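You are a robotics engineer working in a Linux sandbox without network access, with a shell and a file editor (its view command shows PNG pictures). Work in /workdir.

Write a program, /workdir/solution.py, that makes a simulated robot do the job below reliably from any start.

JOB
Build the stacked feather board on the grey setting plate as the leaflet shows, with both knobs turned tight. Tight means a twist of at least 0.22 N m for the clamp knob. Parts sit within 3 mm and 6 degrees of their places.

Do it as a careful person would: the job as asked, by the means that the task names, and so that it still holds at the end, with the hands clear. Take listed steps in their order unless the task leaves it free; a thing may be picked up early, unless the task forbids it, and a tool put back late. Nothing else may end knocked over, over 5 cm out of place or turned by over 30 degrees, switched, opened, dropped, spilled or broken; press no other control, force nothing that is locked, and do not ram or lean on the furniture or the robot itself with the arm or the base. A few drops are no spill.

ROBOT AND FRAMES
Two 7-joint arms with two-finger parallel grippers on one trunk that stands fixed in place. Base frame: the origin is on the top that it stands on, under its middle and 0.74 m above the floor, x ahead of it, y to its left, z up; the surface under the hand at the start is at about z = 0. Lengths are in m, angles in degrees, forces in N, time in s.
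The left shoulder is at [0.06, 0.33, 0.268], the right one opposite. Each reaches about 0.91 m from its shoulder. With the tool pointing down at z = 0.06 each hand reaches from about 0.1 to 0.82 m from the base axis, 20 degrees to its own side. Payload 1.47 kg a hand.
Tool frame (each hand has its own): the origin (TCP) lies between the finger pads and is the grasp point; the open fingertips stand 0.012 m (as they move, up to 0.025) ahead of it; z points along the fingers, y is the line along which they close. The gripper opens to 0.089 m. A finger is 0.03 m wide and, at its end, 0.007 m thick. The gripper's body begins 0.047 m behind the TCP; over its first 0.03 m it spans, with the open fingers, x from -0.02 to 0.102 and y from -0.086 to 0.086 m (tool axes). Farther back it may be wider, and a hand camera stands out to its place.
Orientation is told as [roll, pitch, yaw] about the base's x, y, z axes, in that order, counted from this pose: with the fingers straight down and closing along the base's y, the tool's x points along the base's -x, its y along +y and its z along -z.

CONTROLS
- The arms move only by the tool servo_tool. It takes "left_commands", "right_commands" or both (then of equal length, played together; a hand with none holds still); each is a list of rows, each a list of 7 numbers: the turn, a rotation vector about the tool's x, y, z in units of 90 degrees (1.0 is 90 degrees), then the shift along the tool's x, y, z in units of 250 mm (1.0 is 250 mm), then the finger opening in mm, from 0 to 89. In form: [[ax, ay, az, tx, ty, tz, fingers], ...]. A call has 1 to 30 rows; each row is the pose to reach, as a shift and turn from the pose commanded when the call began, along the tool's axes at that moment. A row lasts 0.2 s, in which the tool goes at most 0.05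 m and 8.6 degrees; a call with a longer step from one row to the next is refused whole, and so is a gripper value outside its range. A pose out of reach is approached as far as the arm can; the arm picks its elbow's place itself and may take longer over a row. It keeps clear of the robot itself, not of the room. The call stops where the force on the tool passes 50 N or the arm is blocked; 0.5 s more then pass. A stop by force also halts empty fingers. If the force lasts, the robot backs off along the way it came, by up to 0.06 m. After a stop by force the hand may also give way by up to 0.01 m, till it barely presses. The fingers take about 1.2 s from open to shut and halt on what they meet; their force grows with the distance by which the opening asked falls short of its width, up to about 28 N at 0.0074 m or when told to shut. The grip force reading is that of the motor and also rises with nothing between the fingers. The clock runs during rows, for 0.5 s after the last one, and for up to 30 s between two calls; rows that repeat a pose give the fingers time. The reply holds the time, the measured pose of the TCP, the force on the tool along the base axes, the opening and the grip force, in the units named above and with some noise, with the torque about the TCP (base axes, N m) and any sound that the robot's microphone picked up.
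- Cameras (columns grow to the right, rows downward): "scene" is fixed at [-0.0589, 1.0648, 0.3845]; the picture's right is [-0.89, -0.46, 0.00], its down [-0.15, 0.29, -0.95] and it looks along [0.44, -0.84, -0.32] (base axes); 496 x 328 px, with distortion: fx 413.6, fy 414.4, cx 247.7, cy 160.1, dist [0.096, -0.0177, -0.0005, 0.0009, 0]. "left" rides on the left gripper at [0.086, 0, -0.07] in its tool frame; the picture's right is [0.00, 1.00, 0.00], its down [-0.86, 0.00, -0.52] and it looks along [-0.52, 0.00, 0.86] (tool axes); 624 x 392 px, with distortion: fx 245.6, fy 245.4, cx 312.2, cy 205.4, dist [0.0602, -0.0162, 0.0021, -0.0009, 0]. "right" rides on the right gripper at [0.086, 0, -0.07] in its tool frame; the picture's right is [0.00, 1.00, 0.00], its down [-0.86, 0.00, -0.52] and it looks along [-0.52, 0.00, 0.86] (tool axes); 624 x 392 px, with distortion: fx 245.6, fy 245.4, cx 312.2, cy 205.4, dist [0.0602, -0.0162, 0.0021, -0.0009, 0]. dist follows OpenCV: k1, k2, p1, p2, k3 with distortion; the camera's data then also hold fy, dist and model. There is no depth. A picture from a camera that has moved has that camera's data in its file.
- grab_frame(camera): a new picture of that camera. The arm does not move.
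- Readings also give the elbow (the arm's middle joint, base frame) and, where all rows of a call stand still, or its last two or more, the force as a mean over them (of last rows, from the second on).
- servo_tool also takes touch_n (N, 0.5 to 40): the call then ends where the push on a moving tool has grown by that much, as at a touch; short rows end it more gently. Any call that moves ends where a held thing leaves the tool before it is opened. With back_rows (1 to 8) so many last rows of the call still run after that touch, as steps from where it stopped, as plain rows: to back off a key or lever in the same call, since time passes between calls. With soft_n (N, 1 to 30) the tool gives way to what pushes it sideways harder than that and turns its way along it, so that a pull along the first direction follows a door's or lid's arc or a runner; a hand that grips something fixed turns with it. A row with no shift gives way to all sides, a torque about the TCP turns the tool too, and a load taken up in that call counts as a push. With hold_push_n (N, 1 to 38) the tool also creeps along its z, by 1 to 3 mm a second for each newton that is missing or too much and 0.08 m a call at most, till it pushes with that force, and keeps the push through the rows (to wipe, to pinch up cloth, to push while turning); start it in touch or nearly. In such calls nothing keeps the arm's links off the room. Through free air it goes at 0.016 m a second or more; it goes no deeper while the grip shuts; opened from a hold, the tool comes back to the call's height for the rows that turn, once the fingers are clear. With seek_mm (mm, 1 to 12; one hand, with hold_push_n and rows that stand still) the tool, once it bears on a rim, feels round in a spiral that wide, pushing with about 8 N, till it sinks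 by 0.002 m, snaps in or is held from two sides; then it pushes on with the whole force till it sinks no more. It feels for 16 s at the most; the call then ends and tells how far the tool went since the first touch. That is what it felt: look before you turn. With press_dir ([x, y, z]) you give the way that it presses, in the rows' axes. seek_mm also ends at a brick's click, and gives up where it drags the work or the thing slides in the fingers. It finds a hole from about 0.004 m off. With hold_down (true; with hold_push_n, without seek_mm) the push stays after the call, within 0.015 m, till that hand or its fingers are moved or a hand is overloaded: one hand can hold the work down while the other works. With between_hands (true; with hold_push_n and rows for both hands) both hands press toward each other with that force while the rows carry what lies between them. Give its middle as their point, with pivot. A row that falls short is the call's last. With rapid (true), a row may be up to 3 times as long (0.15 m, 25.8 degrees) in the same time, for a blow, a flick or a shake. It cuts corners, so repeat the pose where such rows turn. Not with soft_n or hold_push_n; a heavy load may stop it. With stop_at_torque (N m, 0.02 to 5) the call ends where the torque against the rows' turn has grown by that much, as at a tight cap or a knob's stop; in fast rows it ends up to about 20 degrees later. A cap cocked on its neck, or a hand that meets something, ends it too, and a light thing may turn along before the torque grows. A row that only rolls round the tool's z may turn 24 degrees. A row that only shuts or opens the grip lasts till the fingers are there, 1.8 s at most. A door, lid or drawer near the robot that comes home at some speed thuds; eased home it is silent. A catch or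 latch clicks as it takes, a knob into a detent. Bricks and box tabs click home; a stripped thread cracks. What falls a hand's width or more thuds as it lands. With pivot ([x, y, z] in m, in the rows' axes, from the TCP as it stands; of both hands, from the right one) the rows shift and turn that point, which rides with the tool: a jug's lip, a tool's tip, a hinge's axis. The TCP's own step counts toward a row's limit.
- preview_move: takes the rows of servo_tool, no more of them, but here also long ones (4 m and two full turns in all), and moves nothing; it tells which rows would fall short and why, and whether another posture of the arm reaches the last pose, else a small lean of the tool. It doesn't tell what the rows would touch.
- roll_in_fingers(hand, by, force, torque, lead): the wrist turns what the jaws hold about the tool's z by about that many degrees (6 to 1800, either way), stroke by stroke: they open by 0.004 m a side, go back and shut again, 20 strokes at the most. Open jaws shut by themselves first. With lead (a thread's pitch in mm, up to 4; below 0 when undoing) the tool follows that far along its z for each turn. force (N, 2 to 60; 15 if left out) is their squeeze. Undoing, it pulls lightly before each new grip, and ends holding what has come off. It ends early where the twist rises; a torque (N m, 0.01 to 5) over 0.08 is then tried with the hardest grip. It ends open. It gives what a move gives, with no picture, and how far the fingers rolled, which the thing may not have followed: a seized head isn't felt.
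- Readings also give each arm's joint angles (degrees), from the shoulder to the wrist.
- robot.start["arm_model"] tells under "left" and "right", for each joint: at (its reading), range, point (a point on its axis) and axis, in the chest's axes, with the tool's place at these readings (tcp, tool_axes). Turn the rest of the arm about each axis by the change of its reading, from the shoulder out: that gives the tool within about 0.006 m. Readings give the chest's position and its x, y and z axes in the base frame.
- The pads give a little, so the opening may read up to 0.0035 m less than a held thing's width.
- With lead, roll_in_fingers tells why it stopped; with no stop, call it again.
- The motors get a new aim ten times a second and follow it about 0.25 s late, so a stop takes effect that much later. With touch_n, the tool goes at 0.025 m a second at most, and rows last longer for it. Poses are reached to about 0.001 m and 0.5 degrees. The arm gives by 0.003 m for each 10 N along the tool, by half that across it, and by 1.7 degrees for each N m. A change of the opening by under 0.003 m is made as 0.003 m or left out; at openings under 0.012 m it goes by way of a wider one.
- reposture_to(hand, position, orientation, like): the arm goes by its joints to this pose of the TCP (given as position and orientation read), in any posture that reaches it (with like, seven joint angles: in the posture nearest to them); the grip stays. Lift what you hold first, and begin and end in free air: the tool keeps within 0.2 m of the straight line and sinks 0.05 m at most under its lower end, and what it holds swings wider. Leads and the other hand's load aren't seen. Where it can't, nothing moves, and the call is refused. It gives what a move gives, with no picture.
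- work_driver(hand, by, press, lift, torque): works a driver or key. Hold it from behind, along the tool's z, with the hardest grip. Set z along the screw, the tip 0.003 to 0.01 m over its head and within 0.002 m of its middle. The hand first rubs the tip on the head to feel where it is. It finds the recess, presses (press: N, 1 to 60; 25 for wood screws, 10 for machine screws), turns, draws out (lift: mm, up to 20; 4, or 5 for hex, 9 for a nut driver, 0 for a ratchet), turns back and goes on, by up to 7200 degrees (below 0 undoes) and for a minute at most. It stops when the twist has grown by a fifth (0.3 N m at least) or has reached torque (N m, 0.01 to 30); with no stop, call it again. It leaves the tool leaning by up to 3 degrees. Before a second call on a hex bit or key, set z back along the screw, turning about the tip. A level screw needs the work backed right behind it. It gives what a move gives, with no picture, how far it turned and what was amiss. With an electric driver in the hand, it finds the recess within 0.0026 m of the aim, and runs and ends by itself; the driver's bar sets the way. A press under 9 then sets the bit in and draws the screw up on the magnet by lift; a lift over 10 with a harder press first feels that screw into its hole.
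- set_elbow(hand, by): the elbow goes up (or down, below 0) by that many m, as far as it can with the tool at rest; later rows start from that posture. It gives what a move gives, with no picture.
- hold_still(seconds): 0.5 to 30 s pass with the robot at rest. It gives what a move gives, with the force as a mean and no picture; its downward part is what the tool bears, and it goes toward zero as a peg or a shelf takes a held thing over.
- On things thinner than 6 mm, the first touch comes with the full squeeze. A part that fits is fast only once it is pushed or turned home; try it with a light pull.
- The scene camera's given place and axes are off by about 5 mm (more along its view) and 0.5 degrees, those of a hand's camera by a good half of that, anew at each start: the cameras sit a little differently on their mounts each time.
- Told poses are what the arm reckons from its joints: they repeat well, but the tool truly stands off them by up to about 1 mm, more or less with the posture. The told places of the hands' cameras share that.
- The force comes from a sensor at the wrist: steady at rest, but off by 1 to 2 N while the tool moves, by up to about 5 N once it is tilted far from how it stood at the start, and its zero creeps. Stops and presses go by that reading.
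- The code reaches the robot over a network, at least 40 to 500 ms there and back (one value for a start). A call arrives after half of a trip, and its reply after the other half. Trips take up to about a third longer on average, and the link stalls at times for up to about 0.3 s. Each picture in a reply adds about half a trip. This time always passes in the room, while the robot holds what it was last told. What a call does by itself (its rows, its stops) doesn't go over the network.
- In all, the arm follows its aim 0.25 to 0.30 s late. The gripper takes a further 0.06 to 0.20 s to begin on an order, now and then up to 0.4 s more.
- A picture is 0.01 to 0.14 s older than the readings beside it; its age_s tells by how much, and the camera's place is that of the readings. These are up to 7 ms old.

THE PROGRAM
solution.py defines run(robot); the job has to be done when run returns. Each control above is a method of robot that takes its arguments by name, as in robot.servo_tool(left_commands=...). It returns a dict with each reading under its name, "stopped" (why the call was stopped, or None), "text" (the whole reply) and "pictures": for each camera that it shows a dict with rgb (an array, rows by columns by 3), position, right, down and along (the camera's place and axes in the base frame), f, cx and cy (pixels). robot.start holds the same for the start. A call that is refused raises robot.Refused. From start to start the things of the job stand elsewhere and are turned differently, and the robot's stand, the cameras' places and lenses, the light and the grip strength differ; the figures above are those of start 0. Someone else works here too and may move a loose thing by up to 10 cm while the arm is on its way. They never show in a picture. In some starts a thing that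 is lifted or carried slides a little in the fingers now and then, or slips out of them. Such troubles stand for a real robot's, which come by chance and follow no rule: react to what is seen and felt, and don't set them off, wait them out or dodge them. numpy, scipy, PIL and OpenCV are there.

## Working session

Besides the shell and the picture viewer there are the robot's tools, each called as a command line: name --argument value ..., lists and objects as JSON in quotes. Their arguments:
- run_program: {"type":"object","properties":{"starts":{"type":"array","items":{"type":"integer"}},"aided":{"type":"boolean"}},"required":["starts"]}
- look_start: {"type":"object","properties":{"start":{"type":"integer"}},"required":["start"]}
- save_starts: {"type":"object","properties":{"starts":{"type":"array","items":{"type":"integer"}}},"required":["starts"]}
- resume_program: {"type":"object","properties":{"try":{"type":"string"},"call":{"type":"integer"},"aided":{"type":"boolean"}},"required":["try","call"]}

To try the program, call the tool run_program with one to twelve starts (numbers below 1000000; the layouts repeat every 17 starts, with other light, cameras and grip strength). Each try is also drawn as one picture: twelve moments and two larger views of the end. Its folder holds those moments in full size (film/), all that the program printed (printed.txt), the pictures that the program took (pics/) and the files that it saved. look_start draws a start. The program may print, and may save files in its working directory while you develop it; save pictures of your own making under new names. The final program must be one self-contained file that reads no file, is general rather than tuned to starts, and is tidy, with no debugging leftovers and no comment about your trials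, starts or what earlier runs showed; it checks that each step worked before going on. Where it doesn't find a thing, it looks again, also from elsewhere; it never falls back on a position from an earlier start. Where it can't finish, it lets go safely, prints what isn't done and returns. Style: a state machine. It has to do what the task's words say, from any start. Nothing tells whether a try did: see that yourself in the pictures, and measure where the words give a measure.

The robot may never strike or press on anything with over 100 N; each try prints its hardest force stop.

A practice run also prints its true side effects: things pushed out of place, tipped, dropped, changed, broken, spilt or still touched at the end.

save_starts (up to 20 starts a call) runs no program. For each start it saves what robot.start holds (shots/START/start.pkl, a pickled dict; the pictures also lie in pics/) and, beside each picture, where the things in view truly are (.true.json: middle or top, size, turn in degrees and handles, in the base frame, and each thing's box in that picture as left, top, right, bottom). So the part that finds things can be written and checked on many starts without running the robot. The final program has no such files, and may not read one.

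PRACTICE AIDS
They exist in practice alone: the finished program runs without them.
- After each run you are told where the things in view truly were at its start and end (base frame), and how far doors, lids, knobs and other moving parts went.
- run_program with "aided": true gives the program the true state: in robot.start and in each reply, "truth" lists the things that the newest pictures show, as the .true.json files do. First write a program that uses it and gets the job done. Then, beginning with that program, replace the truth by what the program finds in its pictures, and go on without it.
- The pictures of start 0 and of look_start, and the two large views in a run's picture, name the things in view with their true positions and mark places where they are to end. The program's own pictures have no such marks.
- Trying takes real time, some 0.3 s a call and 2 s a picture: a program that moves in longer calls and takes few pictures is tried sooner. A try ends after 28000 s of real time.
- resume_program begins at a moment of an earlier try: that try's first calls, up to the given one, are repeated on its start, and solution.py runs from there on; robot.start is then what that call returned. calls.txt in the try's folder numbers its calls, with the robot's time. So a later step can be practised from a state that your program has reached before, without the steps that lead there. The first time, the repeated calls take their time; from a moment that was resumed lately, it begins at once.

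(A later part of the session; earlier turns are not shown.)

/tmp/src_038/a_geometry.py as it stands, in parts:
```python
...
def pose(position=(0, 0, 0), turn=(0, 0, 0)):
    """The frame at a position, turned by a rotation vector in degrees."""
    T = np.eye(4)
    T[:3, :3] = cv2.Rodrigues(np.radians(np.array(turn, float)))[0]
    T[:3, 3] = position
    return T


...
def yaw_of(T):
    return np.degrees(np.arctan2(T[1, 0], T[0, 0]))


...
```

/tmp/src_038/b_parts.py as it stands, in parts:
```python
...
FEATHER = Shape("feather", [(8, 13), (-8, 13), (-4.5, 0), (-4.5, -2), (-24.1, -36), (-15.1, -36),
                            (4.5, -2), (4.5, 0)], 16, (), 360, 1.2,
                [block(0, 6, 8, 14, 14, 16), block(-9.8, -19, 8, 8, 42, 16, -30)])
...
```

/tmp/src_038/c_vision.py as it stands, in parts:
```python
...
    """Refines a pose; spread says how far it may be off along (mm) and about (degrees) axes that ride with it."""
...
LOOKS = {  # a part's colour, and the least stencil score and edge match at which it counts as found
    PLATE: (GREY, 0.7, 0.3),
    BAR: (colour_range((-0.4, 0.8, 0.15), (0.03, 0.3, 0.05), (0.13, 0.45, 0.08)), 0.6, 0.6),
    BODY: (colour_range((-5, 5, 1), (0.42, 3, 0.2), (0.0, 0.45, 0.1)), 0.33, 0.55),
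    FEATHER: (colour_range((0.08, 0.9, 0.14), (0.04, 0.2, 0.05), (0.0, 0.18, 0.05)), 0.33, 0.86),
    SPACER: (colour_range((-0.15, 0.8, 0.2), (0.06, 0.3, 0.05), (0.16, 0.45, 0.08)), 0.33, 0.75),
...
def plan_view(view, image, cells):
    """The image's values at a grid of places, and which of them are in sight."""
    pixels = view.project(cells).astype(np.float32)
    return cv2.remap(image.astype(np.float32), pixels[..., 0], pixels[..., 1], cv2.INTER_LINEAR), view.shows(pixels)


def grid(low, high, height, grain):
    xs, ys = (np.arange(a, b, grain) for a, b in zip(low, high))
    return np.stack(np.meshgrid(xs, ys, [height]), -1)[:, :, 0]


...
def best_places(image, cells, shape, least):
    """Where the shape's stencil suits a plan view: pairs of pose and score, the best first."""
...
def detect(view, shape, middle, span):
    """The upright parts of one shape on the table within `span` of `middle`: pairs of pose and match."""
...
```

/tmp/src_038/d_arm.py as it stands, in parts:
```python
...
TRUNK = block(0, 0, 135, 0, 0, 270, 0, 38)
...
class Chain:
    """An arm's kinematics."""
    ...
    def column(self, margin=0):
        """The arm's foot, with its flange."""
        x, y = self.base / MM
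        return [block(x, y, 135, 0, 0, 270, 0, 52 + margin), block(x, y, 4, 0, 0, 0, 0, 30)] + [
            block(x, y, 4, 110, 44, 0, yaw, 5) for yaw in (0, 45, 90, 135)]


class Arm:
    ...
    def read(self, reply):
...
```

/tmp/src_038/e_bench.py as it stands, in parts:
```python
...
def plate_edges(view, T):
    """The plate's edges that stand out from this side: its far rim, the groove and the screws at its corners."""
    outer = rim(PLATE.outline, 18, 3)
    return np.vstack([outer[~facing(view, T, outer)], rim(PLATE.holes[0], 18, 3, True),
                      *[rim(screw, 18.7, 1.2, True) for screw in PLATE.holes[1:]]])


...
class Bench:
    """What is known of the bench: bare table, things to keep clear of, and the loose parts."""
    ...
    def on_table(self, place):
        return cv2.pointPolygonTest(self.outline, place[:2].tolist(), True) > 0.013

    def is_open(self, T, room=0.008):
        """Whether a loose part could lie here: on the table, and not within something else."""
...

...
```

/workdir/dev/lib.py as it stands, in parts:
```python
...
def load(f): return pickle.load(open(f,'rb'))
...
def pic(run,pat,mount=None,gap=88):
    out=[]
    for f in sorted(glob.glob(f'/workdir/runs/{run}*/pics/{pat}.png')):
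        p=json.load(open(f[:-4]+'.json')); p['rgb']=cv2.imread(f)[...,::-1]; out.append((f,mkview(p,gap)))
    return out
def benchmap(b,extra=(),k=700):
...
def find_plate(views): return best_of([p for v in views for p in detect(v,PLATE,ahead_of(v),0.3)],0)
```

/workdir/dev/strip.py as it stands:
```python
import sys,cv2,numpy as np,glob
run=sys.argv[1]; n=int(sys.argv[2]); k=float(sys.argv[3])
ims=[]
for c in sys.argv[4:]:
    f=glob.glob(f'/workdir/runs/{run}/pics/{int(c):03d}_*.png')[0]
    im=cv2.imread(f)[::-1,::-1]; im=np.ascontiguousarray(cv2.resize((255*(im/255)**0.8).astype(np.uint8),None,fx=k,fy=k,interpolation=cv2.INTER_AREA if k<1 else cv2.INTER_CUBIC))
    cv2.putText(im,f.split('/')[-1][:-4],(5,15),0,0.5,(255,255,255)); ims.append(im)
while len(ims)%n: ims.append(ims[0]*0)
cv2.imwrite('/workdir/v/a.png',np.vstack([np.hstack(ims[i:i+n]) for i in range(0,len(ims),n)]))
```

View /workdir/v/a.png

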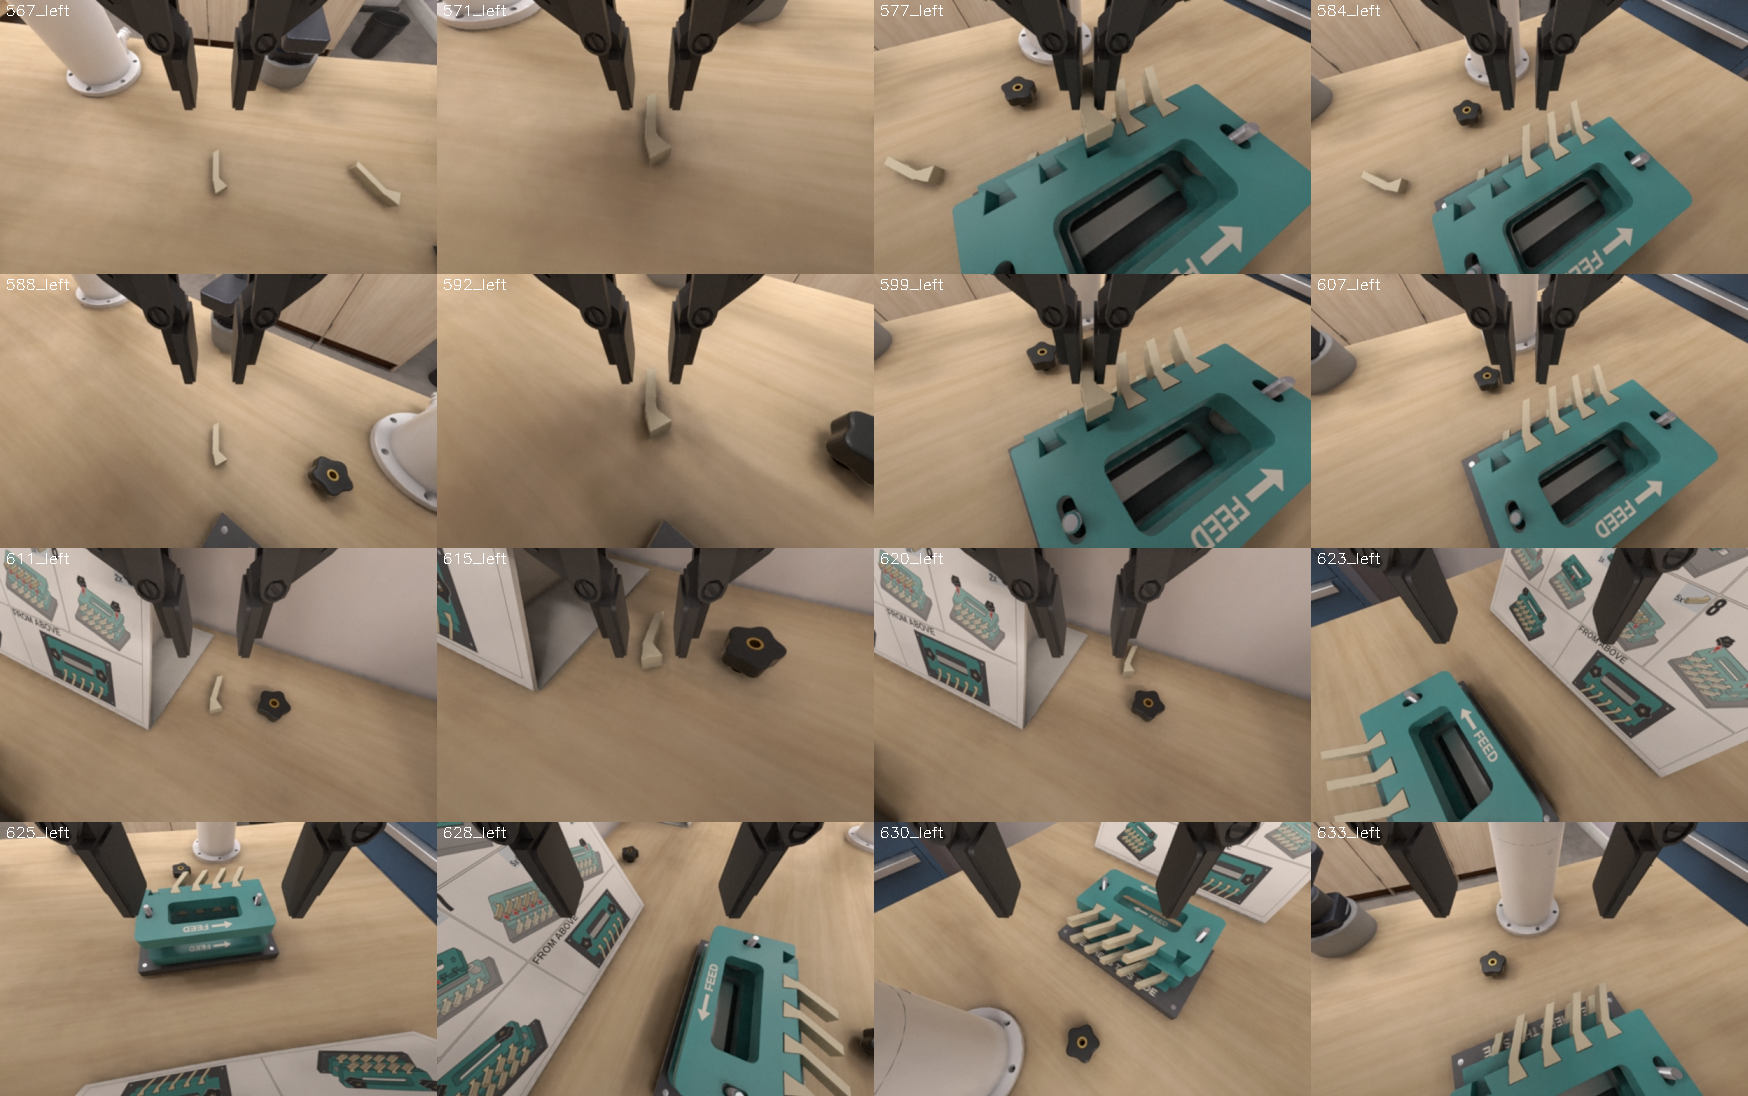

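```bash
cd /workdir; python dev/strip.py 038_start69 4 0.7 696 699 703 707 710 712 716 725 728 730 807 814 817 821 825 835; cat src/e_bench.py | sed -n 58,214p
```

```text
class Bench:
    """What is known of the bench: bare table, things to keep clear of, and the loose parts."""

    def __init__(self, views, plate, feet):
        self.plate, self.feet = Part(PLATE, plate), feet
        self.cells = grid((0, -0.9), (0.85, 1.1), 0, LEAFLET.grain)
        seen, wood, paper = np.zeros((3, *self.cells.shape[:2]), np.float32)
        for view in views:
            near = norm(self.cells - view.camera[:3, 3]) < 0.6
            for total, colour in ((wood, WOOD), (paper, PAPER)):
                value, visible = plan_view(view, colour(*np.moveaxis(view.tint, -1, 0)), self.cells)
                total += value * (visible & near)
            seen += visible & near
        patches = ndimage.label(ndimage.binary_opening(wood > 0.7, iterations=2))[0]
        self.bare = np.isin(patches, np.flatnonzero(np.bincount(patches.ravel()) > 1500)) & (patches > 0)
        self.fixtures, self.loose, self.built = self.plate.boxes(), [], []
        self.add_wall_and_leaflets(paper > 0.5)
        self.gather(views, (BAR, BODY))
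        self.add_foreign_things((seen > 0) & (wood < 0.7), paper > 0.5)
        self.gather(views, (FEATHER, SPACER, KNOB))
        for part in self.loose:
            self.bare |= norm(self.cells[..., :2] - part.middle[:2]) < part.shape.radius + 0.015

    def add_wall_and_leaflets(self, paper):
        rear = self.cells[0, self.bare.sum(0) > 8, 0].max()
        self.fixtures.append(block(rear / MM + 500, 0, 0, 1000, 4000, 2000))
        for T, _ in best_places((~self.bare * (0.95 + 0.05 * paper)).astype(np.float32), self.cells, LEAFLET, 3):
            if (self.plate.pose[0, 3] + 0.1 < T[0, 3] < rear - 0.1
                    and paper[norm(self.cells - apply(T, (0, 0.05, 0))) < 0.15].mean() > 0.1):
                self.fixtures += Part(LEAFLET, T).boxes()

    def add_foreign_things(self, covered, paper):
        """Whatever else covers a long patch of the table is taken for a tall thing of another job."""
        covered[covered] = [cell[0] > 0.14 and self.on_table(cell) for cell in self.cells[covered]]
        known = Solids(self.fixtures + [box for part in self.loose for box in part.boxes()])
        covered[covered] = known.gaps(np.column_stack([self.cells[covered], np.zeros(covered.sum())])) > 0.025
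        blobs, count = ndimage.label(ndimage.binary_opening(covered, iterations=2))
        for label in range(1, count + 1):
            places = self.cells[blobs == label][:, :2] / MM
            if np.ptp(places, axis=0).max() > 90:
                height = 270 if paper[blobs == label].mean() > 0.3 else 130
                self.fixtures += [block(*(band.min(0) + band.max(0)) / 2, 0, *np.ptp(band, axis=0), 2 * height, 0, 8)
                                  for band in np.array_split(places, 3)]

    def outline(self):
        return cv2.convexHull(self.cells[self.bare][:, :2].astype(np.float32))

    def on_table(self, place):
        return cv2.pointPolygonTest(self.outline, place[:2].tolist(), True) > 0.013

    def is_open(self, T, room=0.008):
        """Whether a loose part could lie here: on the table, and not within something else."""
        return self.on_table(T[:, 3]) and Solids(self.fixtures).gap(np.array([[*T[:2, 3], 0.01, 0]])) > room

    def has_room(self, part):
        """Whether a part could be where it seems to be, without its middle being inside something else."""
        return self.on_table(part.middle) and Solids(self.fixtures).gap(np.array([[*part.middle, 0]])) > 0

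    def lacks(self, shape):
        return sum(part.shape is shape for part in self.loose + self.built) < NEEDED[shape]

    def gather(self, views, shapes):
        """Takes, for each shape, the finds that the views agree on most."""
        for shape in shapes:
            finds = [pair for view in views for pair in detect(view, shape, ahead_of(view), 0.3)
                     if self.is_open(pair[0])]
            for _ in range(NEEDED[shape]):
                if finds:
                    best = max(finds, key=lambda pair: pair[1] + sum(
                        match for T, match in finds if apart(T, pair[0]) < 0.008
                        and abs(wrap(yaw_of(T) - yaw_of(pair[0]), shape.period or 1)) < 10))[0]
                    self.loose.append(Part(shape, best))
                    finds = [pair for pair in finds if apart(pair[0], best) > shape.radius * 0.8]

    def boxes(self, but=None):
        return self.fixtures + [box for part in self.loose + self.built if part is not but for box in part.boxes()]

    def masked(self, view, part):
        """The view less what is hidden by things that stand as high as the part's top, or higher."""
        level = part.pose[2, 3] + part.shape.height - 0.002
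        others = [corners_of(box) for other in {part, *self.loose, *self.built} for box in other.boxes()
                  if other is not part or box[2] > 0 and part.shape is BAR]
        return view.without(view.covered([corners for corners in others if corners[:, 2].max() > level], 1))

    def refit(self, view, part, spread, reaches=(5, 3, 2, 1.5)):
        """Fits a part where it is thought to be; a body on the studs may have been pushed along its slots."""
        built = part in self.built
        sightings = [(self.masked(view, part), KNOB_RING if built and part.shape is KNOB else part.shape.edges)]
        fits = [fit(sightings, part.pose, spread, reaches)]
        if built and part.shape is BODY and fits[0].match < 0.65:
            middle = raised(self.plate.pose @ GROOVE, part.pose[2, 3] - GROOVE[2, 3])
            fits += [fit(sightings, middle @ flat(0, y * MM, 0, yaw), spread, reaches)
                     for y in (-4.5, -1.5, 1.5, 4.5) for yaw in (-2, 0, 2)]
        return max(fits, key=lambda result: result.match)

    def refit_plate(self, view):
        """Fits the plate, which shows how far the tool stands off its told pose; that is seldom far."""
        T = self.plate.pose
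        fits = [fit([(self.masked(view, self.plate), plate_edges(view, T))], T, (1.2, 1.2, 1.2, 0, 0, 0.3),
                    (reach, 3, 2, 1.5), broad=True) for reach in (5, 3)]
        return max(fits, key=lambda result: result.match - 0.1 * norm(result.pose[:3, 3] - T[:3, 3]) / MM)

    def free_spots(self, part):
        """Places on the bare table with room around them for the part, the nearest to the plate first."""
        room = ndimage.distance_transform_edt(self.bare) * LEAFLET.grain
        spots = self.cells[::4, ::4][room[::4, ::4] > min(part.shape.radius, 0.05)]
        gaps = Solids(self.boxes(part)).gaps(np.column_stack([spots, np.zeros(len(spots))]))
        spots = spots[(gaps > min(part.shape.radius, 0.05) + 0.015) & (spots[:, 0] > 0.25)]
        return spots[np.argsort(norm(spots - self.plate.pose[:3, 3]) + 0.3 * norm(spots - part.pose[:3, 3]))]

    def update(self, view, middle, span=0.13):
        """Brings the loose parts near `middle` up to date; returns those that the view shows."""
        shown = []
        for part in [part for part in self.loose if norm(part.pose[:2, 3] - middle) < span and not part.fallen]:
            result = self.refit(view, part, (3, 3, 0, 0, 0, 4 if part.shape.period else 0), reaches=(7, 5, 3, 2, 1.5))
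            print("   see", part.shape.name, part.pose[:2, 3], "d %.1f seen %.2f match %.2f" % (apart(result.pose, part.pose) / MM, result.seen, result.match)) if result.match < 0.6 and result.seen > 0.5 else 0  #dbg
            if result.seen > 0.5 and result.match > LOOKS[part.shape][2] - 0.08:
                part.pose = result.pose
                shown.append(part)
            elif result.seen > 0.85 and result.match < 0.45 and apart(view.camera, part.pose) < view.camera[2, 3]:
                self.loose.remove(part)
        fallen = [part for part in self.loose if part.fallen]
        for shape in NEEDED:
            if sum(part.shape is shape for part in shown + self.built) < NEEDED[shape]:
                for T, _ in detect(view, shape, middle, span):
                    if self.is_open(T) and all(apart(T, part.pose) > 0.012 for part in shown + fallen):
                        self.loose = [part for part in self.loose if part in shown or part.shape is not shape
                                      or apart(T, part.pose) > shape.radius]
                        shown.append(Part(shape, T))
                        self.loose.append(shown[-1])
        return shown

    def unexplained(self, view, shape):
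        """The view less the known things that could be taken for a part of this shape."""
        alike = {shape, *{KNOB: [PLATE], BAR: [SPACER]}.get(shape, [])}
        pixels = view.showing(Solids(self.fixtures[1:] + self.feet)) & (shape not in (FEATHER, BODY))
        for part in sorted([self.plate] + self.loose + self.built, key=lambda part: part.pose[2, 3]):
            if part.shape in alike or part.shape is BODY:
                pixels[view.covered(map(corners_of, part.boxes()), 3 * (part.shape in alike))] = part.shape in alike
        return view.without(pixels)

    def find_fallen(self, views, shape, middle, span, seat, likely=()):
        """How a missing part may lie near `middle`, on the table, the board or the seat: pairs of pose and match.

        `likely` are places where it is looked for in any case."""
        views = [self.unexplained(view, shape) for view in views]
        patches = [(1, spot) for spot in likely if views]
        bodies = [part.pose[2, 3] + BODY.height for part in self.built if part.shape is BODY]
        for level in {0, PLATE.height, seat[2, 3], *bodies} if len(views) > 1 and self.lacks(shape) else ():
            for vote, cell in colour_patches(views, shape, grid(middle - span, middle + span,
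                                                                level + 0.7 * shape.height, 2.5 * shape.grain)):
                if apart(pose(cell), self.plate.pose) < 0.14 if level else self.is_open(pose(cell), -0.005):
                    patches.append((vote, (*cell[:2], level)))
        finds = [lying_pose(views, shape, np.array(spot)) for _, spot in sorted(patches)[:-6:-1]]
        print("   fallen", [round(float(m), 2) for _, m in finds])  #dbg
        return [(T, match) for T, match in finds if self.has_room(Part(shape, T))]
```

View /workdir/v/a.png

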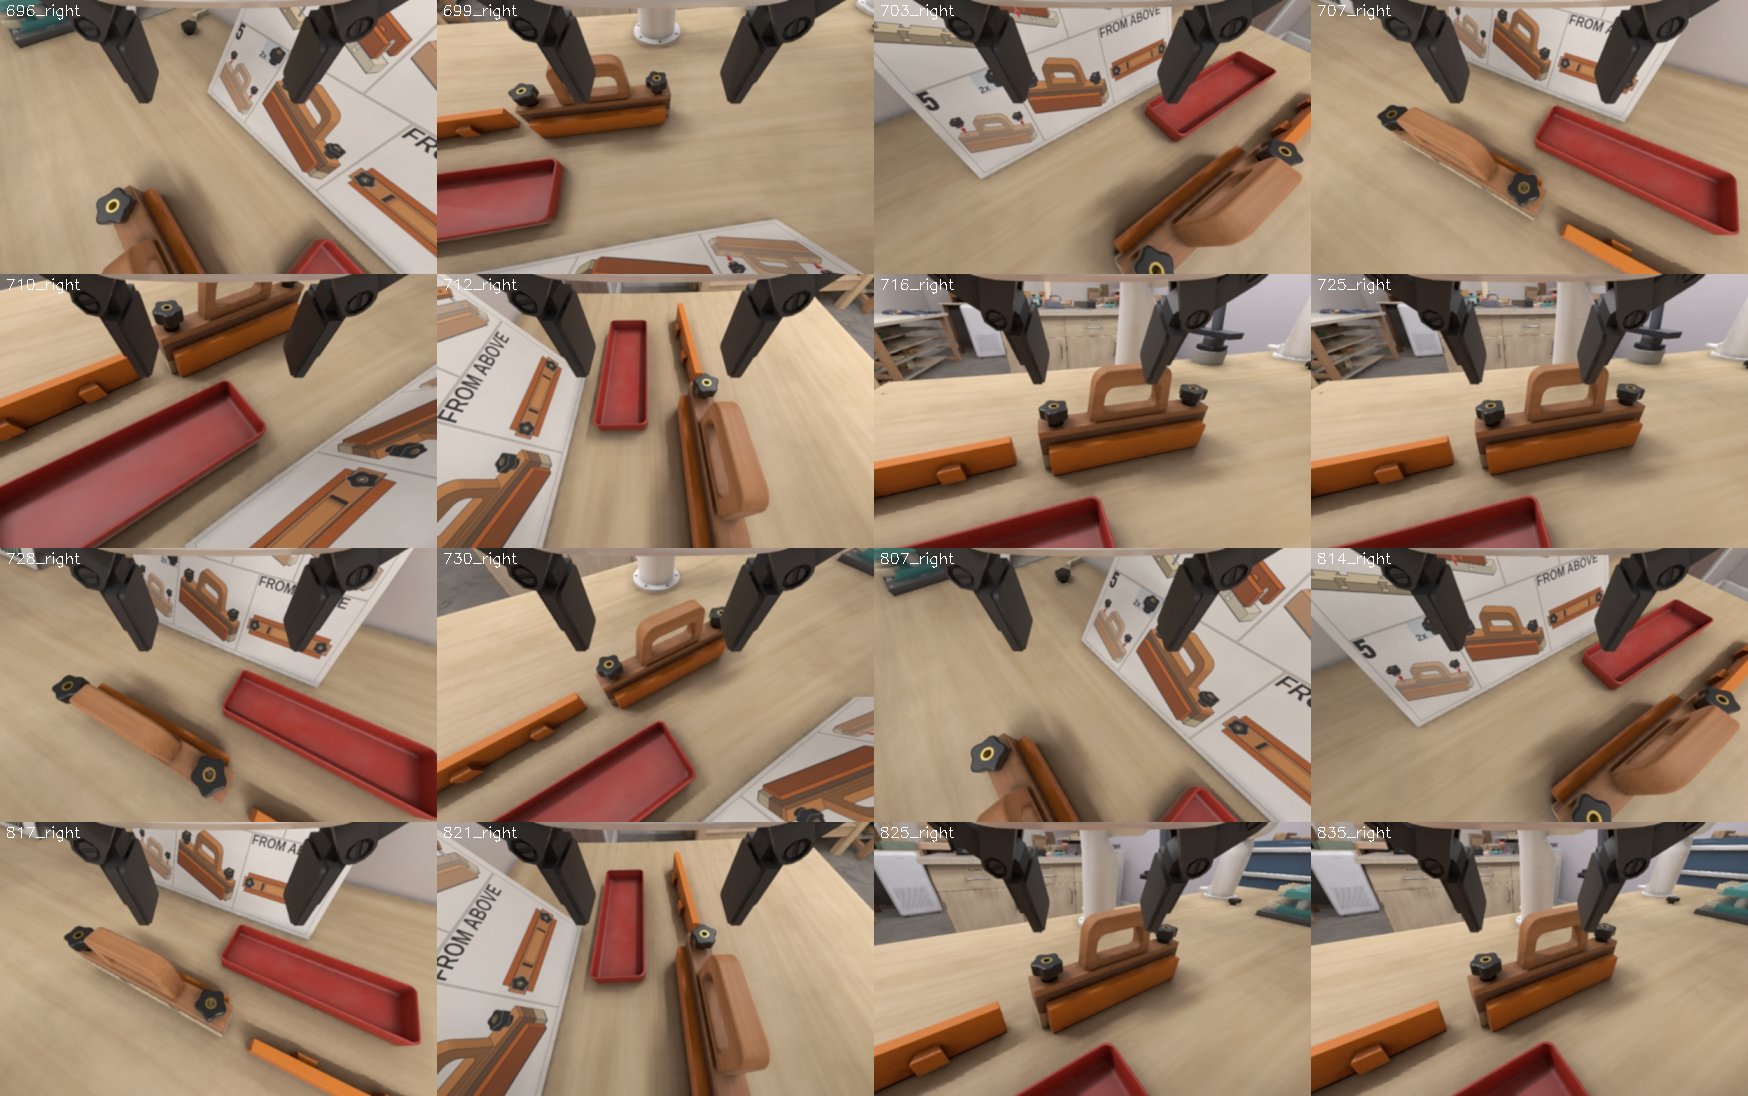

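```bash
cd /workdir; sed -n 1,318p src/c_vision.py
```

```text
# ------------------------------------------------------------------ pictures

def camera_frame(picture):
    T = np.eye(4)
    axes = np.column_stack([picture["right"], picture["down"], picture["along"]])
    T[:3, :3] = Rotation.from_matrix(axes).as_matrix()
    T[:3, 3] = picture["position"]
    return T


class View:
    """A picture of a hand's camera, with the tool's pose and a mask of what is hidden in it."""

    def __init__(self, picture, tool, mount, opening):
        self.rgb = picture["rgb"].astype(np.float32)
        self.focal = np.array([picture["f"], picture["fy"]])
        self.centre = np.array([picture["cx"], picture["cy"]])
        self.dist = picture["dist"]
        self.tool, self.mount = tool, mount
        self.hidden = self.covered([apply(tool, box) for box in finger_boxes(opening)], 3)
        self.hidden[:3] = self.hidden[-3:] = self.hidden[:, :3] = self.hidden[:, -3:] = True

    @property
    def camera(self):
        return self.tool @ self.mount

    def tint(self):
        return against_wood(self.rgb)

    def pixels(self, points):
        """Where points given in the camera's frame show; those far outside the view go off the picture."""
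        depth = np.maximum(points[..., 2], 0.003)
        x, y = np.clip(points[..., 0] / depth, -1.9, 1.9), np.clip(points[..., 1] / depth, -1.5, 1.5)
        k1, k2, p1, p2, k3 = self.dist
        r2 = x * x + y * y
        k = 1 + r2 * (k1 + r2 * (k2 + r2 * k3))
        return np.stack([x * k + 2 * p1 * x * y + p2 * (r2 + 2 * x * x),
                         y * k + 2 * p2 * x * y + p1 * (r2 + 2 * y * y)], -1) * self.focal + self.centre

    def project(self, points):
        return self.pixels(apply(inv(self.camera), points))

    def colours(self, pixels):
        grid = pixels.astype(np.float32)
        return np.maximum(cv2.remap(self.rgb, grid[..., 0], grid[..., 1], cv2.INTER_CUBIC), 0)

    def shows(self, pixels):
        rows, columns = self.hidden.shape
        return ~self.hidden[np.clip(pixels[..., 1].round(), 0, rows - 1).astype(int),
                            np.clip(pixels[..., 0].round(), 0, columns - 1).astype(int)]

    def covered(self, solids, margin):
        """The pixels that convex solids cover, each given by its corners."""
        cover = np.zeros(self.rgb.shape[:2], np.uint8)
        for corners in solids:
            hull = cv2.convexHull(self.project(corners).round().astype(np.int32))
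            cv2.fillConvexPoly(cover, hull, 1)
            cv2.polylines(cover, [hull], True, 1, max(2 * margin, 1))
        return cover > 0

    def showing(self, solids):
        """The pixels whose rays meet one of the solids above the table."""
        rows, columns = self.hidden.shape
        pixels = np.stack(np.meshgrid(np.arange(0.5, columns, 2), np.arange(0.5, rows, 2)), -1)
        distorted = ((pixels - self.centre) / self.focal).reshape(-1, 1, 2)
        rays = cv2.undistortPoints(distorted, np.eye(3), np.array(self.dist))
        rays, eye = cv2.convertPointsToHomogeneous(rays)[:, 0] @ self.camera[:3, :3].T, self.camera[:3, 3]
        met = solids.meet(eye, rays, eye[2] / np.maximum(-rays[:, 2], 0.01))
        return met.reshape(pixels.shape[:2]).repeat(2, 0).repeat(2, 1)

    def without(self, pixels):
        view = copy.copy(self)
        view.hidden = self.hidden | pixels
        return view


# ------------------------------------------------------------------ fitting edges

def trace_edges(view, in_camera, edges, reach, broad):
    """Searches across each edge sample for the place where the face's colour ends.

    A broad face ends at the first other colour, so that the fringe of its shadow is not taken for it.
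    Returns the pixels found, the search directions, which samples are in sight and which were found."""
    points = apply(in_camera, edges[:, :3])
    outward = edges[:, 3:] @ in_camera[:3, :3].T
    at = view.pixels(points)
    along = view.pixels(points + 1e-4 * np.cross(in_camera[:3, 2], outward)) - at
    along /= np.maximum(norm(along), 1e-9)[:, None]
    across = np.column_stack([along[:, 1], -along[:, 0]])
    across *= np.sign(((view.pixels(points + 1e-4 * outward) - at) * across).sum(1))[:, None]
    seen = view.shows(at - reach * across) & view.shows(at + reach * across)
    if seen.sum() < 5:
        return at, across, seen, np.zeros_like(seen)
    steps = np.arange(-reach - 3, reach + 3.1, 0.5)
    line = at[:, None] + across[:, None] * steps[:, None]
    profile = sum(view.colours(line + k * along[:, None]) for k in (-1, 0, 1)) / 3
    change = norm(profile[:, 7:-3] - profile[:, 3:-7])
    inner, steps = np.log(profile[:, :-10] + 8), steps[5:-5]
    within = max(0, len(steps) // 2 - 3)
    unlike = norm(inner - np.median(inner[seen, within], axis=0))
    if broad:
        unlike[:, within:] = np.maximum.accumulate(unlike[:, within:], axis=1)
    merit = np.sqrt(change) * np.exp(-0.5 * (unlike / 0.45) ** 2 - 0.5 * (steps / reach) ** 2)
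    row, i = np.arange(len(at)), merit[:, 1:-1].argmax(1) + 1
    for _ in range(3):
        i = np.clip(i + (change[row, i + 1] > change[row, i]) - (change[row, i - 1] > change[row, i]),
                    1, len(steps) - 2)
    before, peak, after = change[row, i - 1], change[row, i], change[row, i + 1]
    offset = steps[i] + 0.25 * np.clip((before - after) / np.minimum(before - 2 * peak + after, -1e-6), -2, 2)
    return at + across * offset[:, None], across, seen, seen & (peak > 9) & (np.abs(offset) < reach)


def align(sightings, place, count, reaches, broad):
    """Finds the `count` unknowns, each of unit spread, that lay edge models on their pictures.

    sightings are pairs of a view and edges; place(x) gives for each the model's frame in the camera's.
    Returns the unknowns, the share of the edge in sight and the share of that which matches."""
    x = np.zeros(count)
    for reach in reaches:
        traced = [trace_edges(view, T, edges, reach, broad) for (view, edges), T in zip(sightings, place(x))]

        def misfit(y):
            return np.concatenate([((view.pixels(apply(T, edges[found, :3])) - at[found]) * across[found]).sum(1)
                                   for (view, edges), T, (at, across, _, found)
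                                   in zip(sightings, place(y), traced)])

        for _ in range(3):
            error = misfit(x)
            slope = np.column_stack([(misfit(x + 0.01 * e) - error) / 0.01 for e in np.eye(count)])
            weight = 1 / (1 + (error / (0.2 * reach)) ** 2) ** 1.5 / 0.6 ** 2
            x = x - np.linalg.solve(slope.T @ (slope * weight[:, None]) + np.eye(count),
                                    slope.T @ (weight * error) + x)
    seen = np.concatenate([t[2] for t in traced])
    return x, seen.mean(), (np.abs(misfit(x)) < 0.7).sum() / max(seen.sum(), 8)


Fit = collections.namedtuple("Fit", "pose seen match")


def fit(sightings, guess, spread, reaches=(5, 3, 2, 1.5), axes=np.eye(4), broad=False):
    """Refines a pose; spread says how far it may be off along (mm) and about (degrees) axes that ride with it."""
    spread = np.array(spread, float)
    free = np.flatnonzero(spread)
    to_cameras = [inv(view.camera) for view, _ in sightings]

    def moved(x):
        change = np.zeros(6)
        change[free] = x * spread[free]
        return guess @ axes @ pose(change[:3] * MM, change[3:]) @ inv(axes)

    x, seen, match = align(sightings, lambda y: [T @ moved(y) for T in to_cameras], len(free), reaches, broad)
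    return Fit(moved(x), seen, match)


def facing(view, T, edges):
    """Which edge samples of a part at T lie on a side that is turned toward the camera."""
    return ((apply(inv(T), view.camera[:3, 3]) - edges[:, :3]) * edges[:, 3:]).sum(1) > 0


def silhouette(view, shape, T):
    """The edges along which a held part stands out.

    Those of a feather's head or a spacer are the far ones of its top and the near ones above its lead-in."""
    if shape is KNOB:
        return [KNOB_RING]
    if shape not in (FEATHER, SPACER):
        return [shape.edges]
    top, low = (rim(shape.outline, z, 0.6) for z in (shape.height / MM, 1.6 * (shape is FEATHER)))
    head, near = (top[:, 1] > 0) | (shape is SPACER), facing(view, T, top)
    return [top[head & ~near], low[head & near]]


# ------------------------------------------------------------------ finding parts on the table

def between(value, low, high, soft):
    return np.clip(np.minimum(value - low, high - value) / soft + 0.5, 0, 1)


def colour_range(*bounds):
    """A test of how well tints lie within bounds, each given as low, high and softness."""
    return lambda *tint: np.prod([between(value, *bound) for value, bound in zip(tint, bounds)], axis=0)


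WOOD = colour_range((-0.7, 0.3, 0.01), (-0.06, 0.06, 0.01), (-0.09, 0.09, 0.01))
PAPER = colour_range((-0.25, 2, 0.01), (0.06, 0.3, 0.01), (0.1, 0.45, 0.01))
GREY = colour_range((-1.2, -0.1, 0.2), (0.03, 0.4, 0.05), (0.13, 0.5, 0.08))
BLACK = colour_range((-5, -0.8, 0.3), (-0.1, 0.4, 0.1))
LOOKS = {  # a part's colour, and the least stencil score and edge match at which it counts as found
    PLATE: (GREY, 0.7, 0.3),
    BAR: (colour_range((-0.4, 0.8, 0.15), (0.03, 0.3, 0.05), (0.13, 0.45, 0.08)), 0.6, 0.6),
    BODY: (colour_range((-5, 5, 1), (0.42, 3, 0.2), (0.0, 0.45, 0.1)), 0.33, 0.55),
    FEATHER: (colour_range((0.08, 0.9, 0.14), (0.04, 0.2, 0.05), (0.0, 0.18, 0.05)), 0.33, 0.86),
    SPACER: (colour_range((-0.15, 0.8, 0.2), (0.06, 0.3, 0.05), (0.16, 0.45, 0.08)), 0.33, 0.75),
    KNOB: (lambda *tint: np.maximum(BLACK(*tint), GREY(*tint)), 0.33, 0.55),
}


def tints(rgb):
    """Lightness, green over red and blue over green, as logarithms."""
    log = np.log(rgb + 4)
    return np.stack([log.mean(-1), log[..., 1] - log[..., 0], log[..., 2] - log[..., 1]], -1)


def against_wood(rgb):
    """The picture's tints less those of the bare table near each pixel."""
    tint = tints(cv2.GaussianBlur(rgb, (0, 0), 0.6))
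    small = cv2.resize(tint, None, fx=0.25, fy=0.25, interpolation=cv2.INTER_AREA)
    warmth = -small[..., 1] - small[..., 2]
    lit = (small[..., 0] > 3.9) & (warmth < 0.85)
    usual = np.median(small[lit & (warmth >= np.percentile(warmth[lit], 93) - 0.1)], axis=0)
    bare = ((np.abs(small[..., 1] - usual[1]) < 0.065) & (np.abs(small[..., 2] - usual[2]) < 0.08)
            & (small[..., 0] > usual[0] - 0.7)).astype(np.float32)
    total, weight = 1e-5 * usual, 1e-5
    for width, share in ((7, 1), (25, 0.03)):
        total = total + share * cv2.GaussianBlur(small * bare[..., None], (0, 0), width)
        weight = weight + share * cv2.GaussianBlur(bare, (0, 0), width)[..., None]
    return tint - cv2.resize((total / weight).astype(np.float32), tint.shape[1::-1])


def plan_view(view, image, cells):
    """The image's values at a grid of places, and which of them are in sight."""
    pixels = view.project(cells).astype(np.float32)
    return cv2.remap(image.astype(np.float32), pixels[..., 0], pixels[..., 1], cv2.INTER_LINEAR), view.shows(pixels)


def grid(low, high, height, grain):
    xs, ys = (np.arange(a, b, grain) for a, b in zip(low, high))
    return np.stack(np.meshgrid(xs, ys, [height]), -1)[:, :, 0]


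@functools.lru_cache(None)
def stencil(shape, yaw):
    """Weights that reward the part's colour on its top face and punish it just outside."""
    size = int(shape.radius / shape.grain) + 5
    face = np.zeros((2 * size + 1,) * 2, np.uint8)
    for k, outline in enumerate([shape.outline] + (shape.holes if shape is not PLATE else [])):
        corners = apply(flat(0, 0, 0, yaw), lift(outline, 0))[:, :2] / shape.grain + size
        cv2.fillPoly(face, [(corners * 16).round().astype(np.int32)], int(k == 0), shift=4)
    ring = cv2.dilate(face, np.ones((3, 3), np.uint8), iterations=3) - face
    return ((4 if shape is LEAFLET else 1) * face / face.sum() - ring / ring.sum()).astype(np.float32)


def best_places(image, cells, shape, least):
    """Where the shape's stencil suits a plan view: pairs of pose and score, the best first."""
    best, best_yaw = np.zeros_like(image), np.zeros_like(image)
    for yaw in shape.yaws:
        score = cv2.filter2D(image, -1, stencil(shape, yaw), borderType=cv2.BORDER_CONSTANT)
        best_yaw[score > best] = yaw
        best = np.maximum(best, score)
    peaks = np.argwhere((best > least) & (best == ndimage.maximum_filter(best, int(shape.radius / shape.grain))))
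    return [(flat(*cells[row, column, :2], 0, best_yaw[row, column]), best[row, column])
            for row, column in sorted(peaks, key=lambda cell: -best[tuple(cell)])[:20]]


def detect(view, shape, middle, span):
    """The upright parts of one shape on the table within `span` of `middle`: pairs of pose and match."""
    colour, least_score, least_match = LOOKS[shape]
    cells = grid(middle - span - shape.radius, middle + span + shape.radius, shape.height, shape.grain)
    image, visible = plan_view(view, colour(*np.moveaxis(view.tint, -1, 0)), cells)
    spread, found = (3, 3, 0, 0, 0, 5 if shape.period else 0), []
    for guess, _ in best_places(image * visible, cells, shape, least_score):
        guesses = [guess] + [guess @ flat(0, y * MM, 0, 180) for y in (-6, 3) if shape is BODY]
        result = max((fit([(view, shape.edges)], T, spread) for T in guesses), key=lambda f: f.match)
        if result.seen > 0.85 and result.match > least_match and all(
                apart(result.pose, T) > 0.6 * shape.radius for T, _ in found):
            found.append((result.pose, result.match))
    return found


# ------------------------------------------------------------------ finding parts that have fallen

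def skin_of(prisms, step):
    """Even samples over upright prisms (outline, low, high in mm): rows of position and outward direction."""
    def within(outline, point):
        return cv2.pointPolygonTest(outline.astype(np.float32), point[:2], False) > 0

    rows = []
    for outline, low, high in prisms:
        cells = grid(outline.min(0) + step / 2, outline.max(0), 0, step).reshape(-1, 3)[:, :2]
        inside = [cell for cell in cells if within(outline, cell)]
        rows += [np.hstack([lift(inside, z), [outward] * len(inside)]) for z, outward in ((low, -UP), (high, UP))]
        rows += [rim(outline, z, step) for z in np.arange(low + step / 2, high, step)]
    rows = np.vstack(rows)
    return rows[[not any(low < point[2] < high and within(outline, point) for outline, low, high in prisms)
                 for point in rows[:, :3] / MM + rows[:, 3:] / 2]]


SKINS = {
    BAR: skin_of([(BAR.outline, 0, 9)] + [(circle(4, x), 9, 89) for x in STUD_X], 4.5),
    BODY: skin_of([(oblong(190, 22, 0, 0, 37), 0, 19), (oblong(190, 33, 0, 0, -32.5), 0, 19)]
                  + [(oblong(43, 42, 0, x, 5), 0, 19) for x in (-73.5, 73.5)], 10),
    FEATHER: skin_of([(FEATHER.outline, 0, 16)], 2.67),
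    SPACER: skin_of([(SPACER.outline, 0, 28)], 4),
    KNOB: skin_of([(KNOB.outline, 12, 25), (circle(10.5), 0, 12)], 4),
}
RESTS = {  # the directions of a part's own frame that can point down when it lies at rest, from upright to upside down
    BAR: [-UP, (0, 1, 0), (0, -1, 0)],
    BODY: [-UP, UP],
    FEATHER: [-UP, (0.87, -0.5, 0), (-0.95, 0.31, 0), (0, 1, 0), UP],
    SPACER: [-UP, UP, (1, 0, 0)],
    KNOB: [-UP, (0.68, 0.5, -0.53), (0.81, 0.59, 0), UP],
}


def colour_mask(view, shape):
    return cv2.GaussianBlur(LOOKS[shape][0](*np.moveaxis(view.tint, -1, 0)).astype(np.float32), (0, 0), 1.5)


def colour_patches(views, shape, cells):
    """The places of a grid at which two views or more show a patch of the part's colour: pairs of vote and place."""
    values, visible = np.array([plan_view(view, colour_mask(view, shape), cells) for view in views]).swapaxes(0, 1)
    agreed = np.where(visible, values, 1).min(0) * (visible.sum(0) >= 2)
    votes = ndimage.gaussian_filter(agreed, 2) - ndimage.gaussian_filter(agreed, 10)
    peaks = (votes > 0.13) & (votes == ndimage.maximum_filter(votes, 15))
    return list(zip(votes[peaks], cells[peaks]))
```

```bash
cd /workdir; cat src/b_parts.py; sed -n 1,44p src/e_bench.py; cat runs/038_start69/pics/620_left.json
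```

```text
# ------------------------------------------------------------------ the parts
# A part's frame lies in its underside. Seen from the feathers' side, x runs to the right and y away.

class Shape:
    """A part as its top face: outline and holes in mm, with the bulk that the hands must avoid."""

    def __init__(self, name, outline, height, holes=(), period=360, grain=1.5, bulk=(), yaws=None):
        self.name, self.outline, self.holes = name, np.array(outline, float), list(holes)
        self.height, self.period, self.grain = height * MM, period, grain * MM
        self.edges = np.vstack([rim(self.outline, height, grain * 0.8)]
                               + [rim(hole, height, grain * 0.8, True) for hole in holes])
        self.radius = norm(self.outline).max() * MM
        self.bulk = list(bulk)
        self.yaws = yaws or range(0, max(period, 1), 4 if self.radius > 0.05 else 8)


def block(x, y, z, width, depth, height, yaw=0.0, rounding=0.0):
    """A box given in mm by its middle and size: its frame, half sizes and the rounding around it."""
    return flat(x * MM, y * MM, z * MM, yaw), np.array([width, depth, height]) * MM / 2, rounding * MM


STUD_X = (-78.0, 78.0)
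STUD_TOP = 89 * MM
POCKET_X = (-56.0, -24.0, 8.0, 40.0, 72.0)
GROOVE = flat(0, 15 * MM, 9 * MM)

PLATE = Shape("plate", oblong(229.6, 139.6), 18,
              [oblong(191.2, 20.3, 0, 0, 15)] + [circle(3.1, x, y) for x in (-105, 105) for y in (-59, 59)], 360, 4,
              [block(0, 0, 9, 230, 140, 18)], range(-178, 0, 4))
LEAFLET = Shape("leaflet", oblong(420, 60, 0, 0, 30), 0, (), 360, 5,
                [(pose((0, 0.078, 0.133), (60, 0, 0)), np.array([0.21, 0.155, 0.0]), 0.008),
                 block(0, 135, 45, 420, 115, 90, 0, 8)], range(-120, -58, 2))
BAR = Shape("mitre bar", oblong(189.7, 18.7), 9, (), 180, 2,
            [block(0, 0, 4.5, 190, 19, 9)] + [block(x, 0, 45, 0, 0, 82, 0, 4) for x in STUD_X])
BODY = Shape("body", np.vstack([oblong(190, 97, 10, 0, -0.5)[:12], oblong(190, 97, 3, 0, -0.5)[12:18],
                                [(x + dx, y) for x in POCKET_X
                                 for dx, y in ((-5.1, -49), (-8.8, -35.6), (8.8, -35.6), (5.1, -49))],
                                oblong(190, 97, 3, 0, -0.5)[18:]]), 19,
             [oblong(104, 42, 8, 0, 5)] + [oblong(9, 21, 4.49, x) for x in STUD_X], 360, 2.5,
             [block(0, 37, 9.5, 190, 22, 19), block(0, -32.5, 9.5, 190, 33, 19),
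              block(-73.5, -0.5, 9.5, 43, 97, 19), block(73.5, -0.5, 9.5, 43, 97, 19)])
FEATHER = Shape("feather", [(8, 13), (-8, 13), (-4.5, 0), (-4.5, -2), (-24.1, -36), (-15.1, -36),
                            (4.5, -2), (4.5, 0)], 16, (), 360, 1.2,
                [block(0, 6, 8, 14, 14, 16), block(-9.8, -19, 8, 8, 42, 16, -30)])
SPACER = Shape("spacer", circle(14), 28, [circle(4.35)], 0, 1.2, [block(0, 0, 14, 0, 0, 0, 0, 17)])
_LOBES = np.radians(np.arange(0, 360, 4))
KNOB = Shape("knob", (19.5 + 2.4 * np.cos(5 * _LOBES))[:, None]
             * np.column_stack([np.cos(_LOBES), np.sin(_LOBES)]), 25, [circle(6.2)], 72, 1.2,
             [block(0, 0, 14, 16, 16, 0, 0, 13)])
KNOB_RING = rim(KNOB.holes[0], 25, 0.6)
NEEDED = {BAR: 1, BODY: 2, FEATHER: 10, SPACER: 2, KNOB: 2}


# ------------------------------------------------------------------ the hand

def tip_reach(opening):
    """How far the fingertips stand ahead of the TCP at an opening in mm."""
    return np.sqrt(0.055 ** 2 - (opening * MM / 2 - 0.009) ** 2) - 0.030


def finger_boxes(opening):
    """Corners of boxes around the fingers and their links in the tool's frame."""
    half, tip = opening * MM / 2, tip_reach(opening)
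    return [np.array(list(itertools.product((-0.0165, 0.0165), (side * (half + inner), side * (half + outer)),
                                            (tip - low, tip - high))))
            for side in (1, -1)
            for inner, outer, low, high in ((-0.001, 0.008, -0.001, 0.04), (0.0, 0.015, 0.011, 0.04),
                                            (-0.002, 0.024, 0.036, 0.06), (0.0, 0.05, 0.055, 0.085))]


# ------------------------------------------------------------------ the bench

class Part:
    def __init__(self, shape, T, fallen=False):
        self.shape, self.pose, self.fallen = shape, T, fallen

    @property
    def middle(self):
        return apply(self.pose, SKINS[self.shape][:, :3].mean(0))

    @property
    def floor(self):
        return apply(self.pose, SKINS[self.shape][:, :3])[:, 2].min()

    def boxes(self):
        return [(self.pose @ T, half, rounding) for T, half, rounding in self.shape.bulk]


def corners_of(box):
    T, half, rounding = box
    return apply(T, np.array(list(itertools.product((-1, 1), repeat=3))) * (half + rounding))


def ahead_of(view):
    """The middle of the patch of table that a view shows best."""
    camera = view.camera
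    return camera[:2, 3] + 0.8 * camera[2, 3] * camera[:2, 2]


def best_of(finds, least):
    """Of pairs of pose and match, the pose that matches best, or None where none matches well enough."""
    return max([(None, least), *finds], key=lambda find: find[1])[0]


def plate_edges(view, T):
    """The plate's edges that stand out from this side: its far rim, the groove and the screws at its corners."""
    outer = rim(PLATE.outline, 18, 3)
    return np.vstack([outer[~facing(view, T, outer)], rim(PLATE.holes[0], 18, 3, True),
                      *[rim(screw, 18.7, 1.2, True) for screw in PLATE.holes[1:]]])


def calibrate(views, plate):
{"position": [0.5177, -0.0034, 0.2395], "right": [-0.4235, 0.9059, 0.0015], "down": [0.7755, 0.3617, 0.5174], "along": [0.4681, 0.2203, -0.8557], "f": 245.6, "cx": 312.2, "cy": 205.4, "fy": 245.4, "dist": [0.0602, -0.0162, 0.0021, -0.0009, 0], "model": "radial", "age_s": 0.034}
```

```bash
cd /workdir/dev; cat >> lib.py <<'E'
def numbered(run,n,gap=88): return pic(run,f'{n:03d}_*',gap=gap)[0][1]
def rebuild(run,nums):
    vs=[numbered(run,n) for n in nums]; plate=find_plate(vs[:1])
    plate=fit([(vs[0],plate_edges(vs[0],plate))],plate,(4,4,0,0,0,1),(12,8,5,3,2),broad=True).pose
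    m=load('/workdir/shots/0/start.pkl'); ch=[Chain(m,h) for h in ('left','right')]
    return Bench(vs,plate,[TRUNK]+[b for c in ch for b in c.column()])
E
cat > x69.py <<'E'
exec(open('lib.py').read())
R='038_start69'
b=rebuild(R,[7,10,13,15,18,20,38,41])
print([(p.shape.name,p.pose[:2,3]) for p in b.loose]); print([(f[0][:3,3],f[1]) for f in b.fixtures])
v=numbered(R,620,32)
print('detect',[(T[:2,3],yaw_of(T),m,b.is_open(T),b.on_table(T[:,3])) for T,m in detect(v,FEATHER,v.tool[:2,3],0.16)])
colour=LOOKS[FEATHER][0]; cells=grid(v.tool[:2,3]-0.2,v.tool[:2,3]+0.2,0.016,0.0012)
image, visible = plan_view(v, colour(*np.moveaxis(v.tint, -1, 0)), cells)
for g,s in best_places(image*visible,cells,FEATHER,0.1)[:3]:
    r=fit([(v,FEATHER.edges)],g,(3,3,0,0,0,5)); print(g[:2,3],s,r.seen,r.match,b.is_open(r.pose))
cv2.imwrite('/workdir/v/a.png',benchmap(b,[(0.68,-0.0)]))
E
OMP_NUM_THREADS=1 python x69.py
```

```text
[('mitre bar', array([0.461, 0.309])), ('body', array([0.42 , 0.525])), ('body', array([0.21 , 0.501])), ('feather', array([ 0.321, -0.126])), ('feather', array([ 0.237, -0.088])), ('feather', array([ 0.383, -0.09 ])), ('feather', array([0.335, 0.054])), ('feather', array([0.218, 0.116])), ('feather', array([0.611, 0.043])), ('feather', array([0.22 , 0.349])), ('feather', array([ 0.47 , -0.066])), ('feather', array([ 0.516, -0.125])), ('feather', array([0.477, 0.128])), ('spacer', array([0.421, 0.078])), ('spacer', array([0.452, 0.009])), ('knob', array([ 0.641, -0.038])), ('knob', array([0.164, 0.233]))]
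[(array([0.336, 0.275, 0.009]), array([0.115, 0.07 , 0.009])), (array([1.25, 0.  , 0.  ]), array([0.5, 2. , 1. ])), (array([0.628, 0.315, 0.133]), array([0.21 , 0.155, 0.   ])), (array([0.685, 0.315, 0.045]), array([0.21 , 0.058, 0.045])), (array([ 0.608, -0.453,  0.133]), array([0.21 , 0.155, 0.   ])), (array([ 0.665, -0.455,  0.045]), array([0.21 , 0.058, 0.045])), (array([ 0.34 , -0.532,  0.   ]), array([0.035, 0.028, 0.13 ])), (array([ 0.34 , -0.477,  0.   ]), array([0.035, 0.028, 0.13 ])), (array([ 0.34, -0.41,  0.  ]), array([0.035, 0.04 , 0.13 ]))]
detect []
[0.686 0.013] 0.35920477 0.35384615384615387 0.9565217391304348 True
[0.668 0.196] 0.3362477 0.7923076923076923 0.3883495145631068 False
[0.792 0.125] 0.19331373 0.9461538461538461 0.0 False
```

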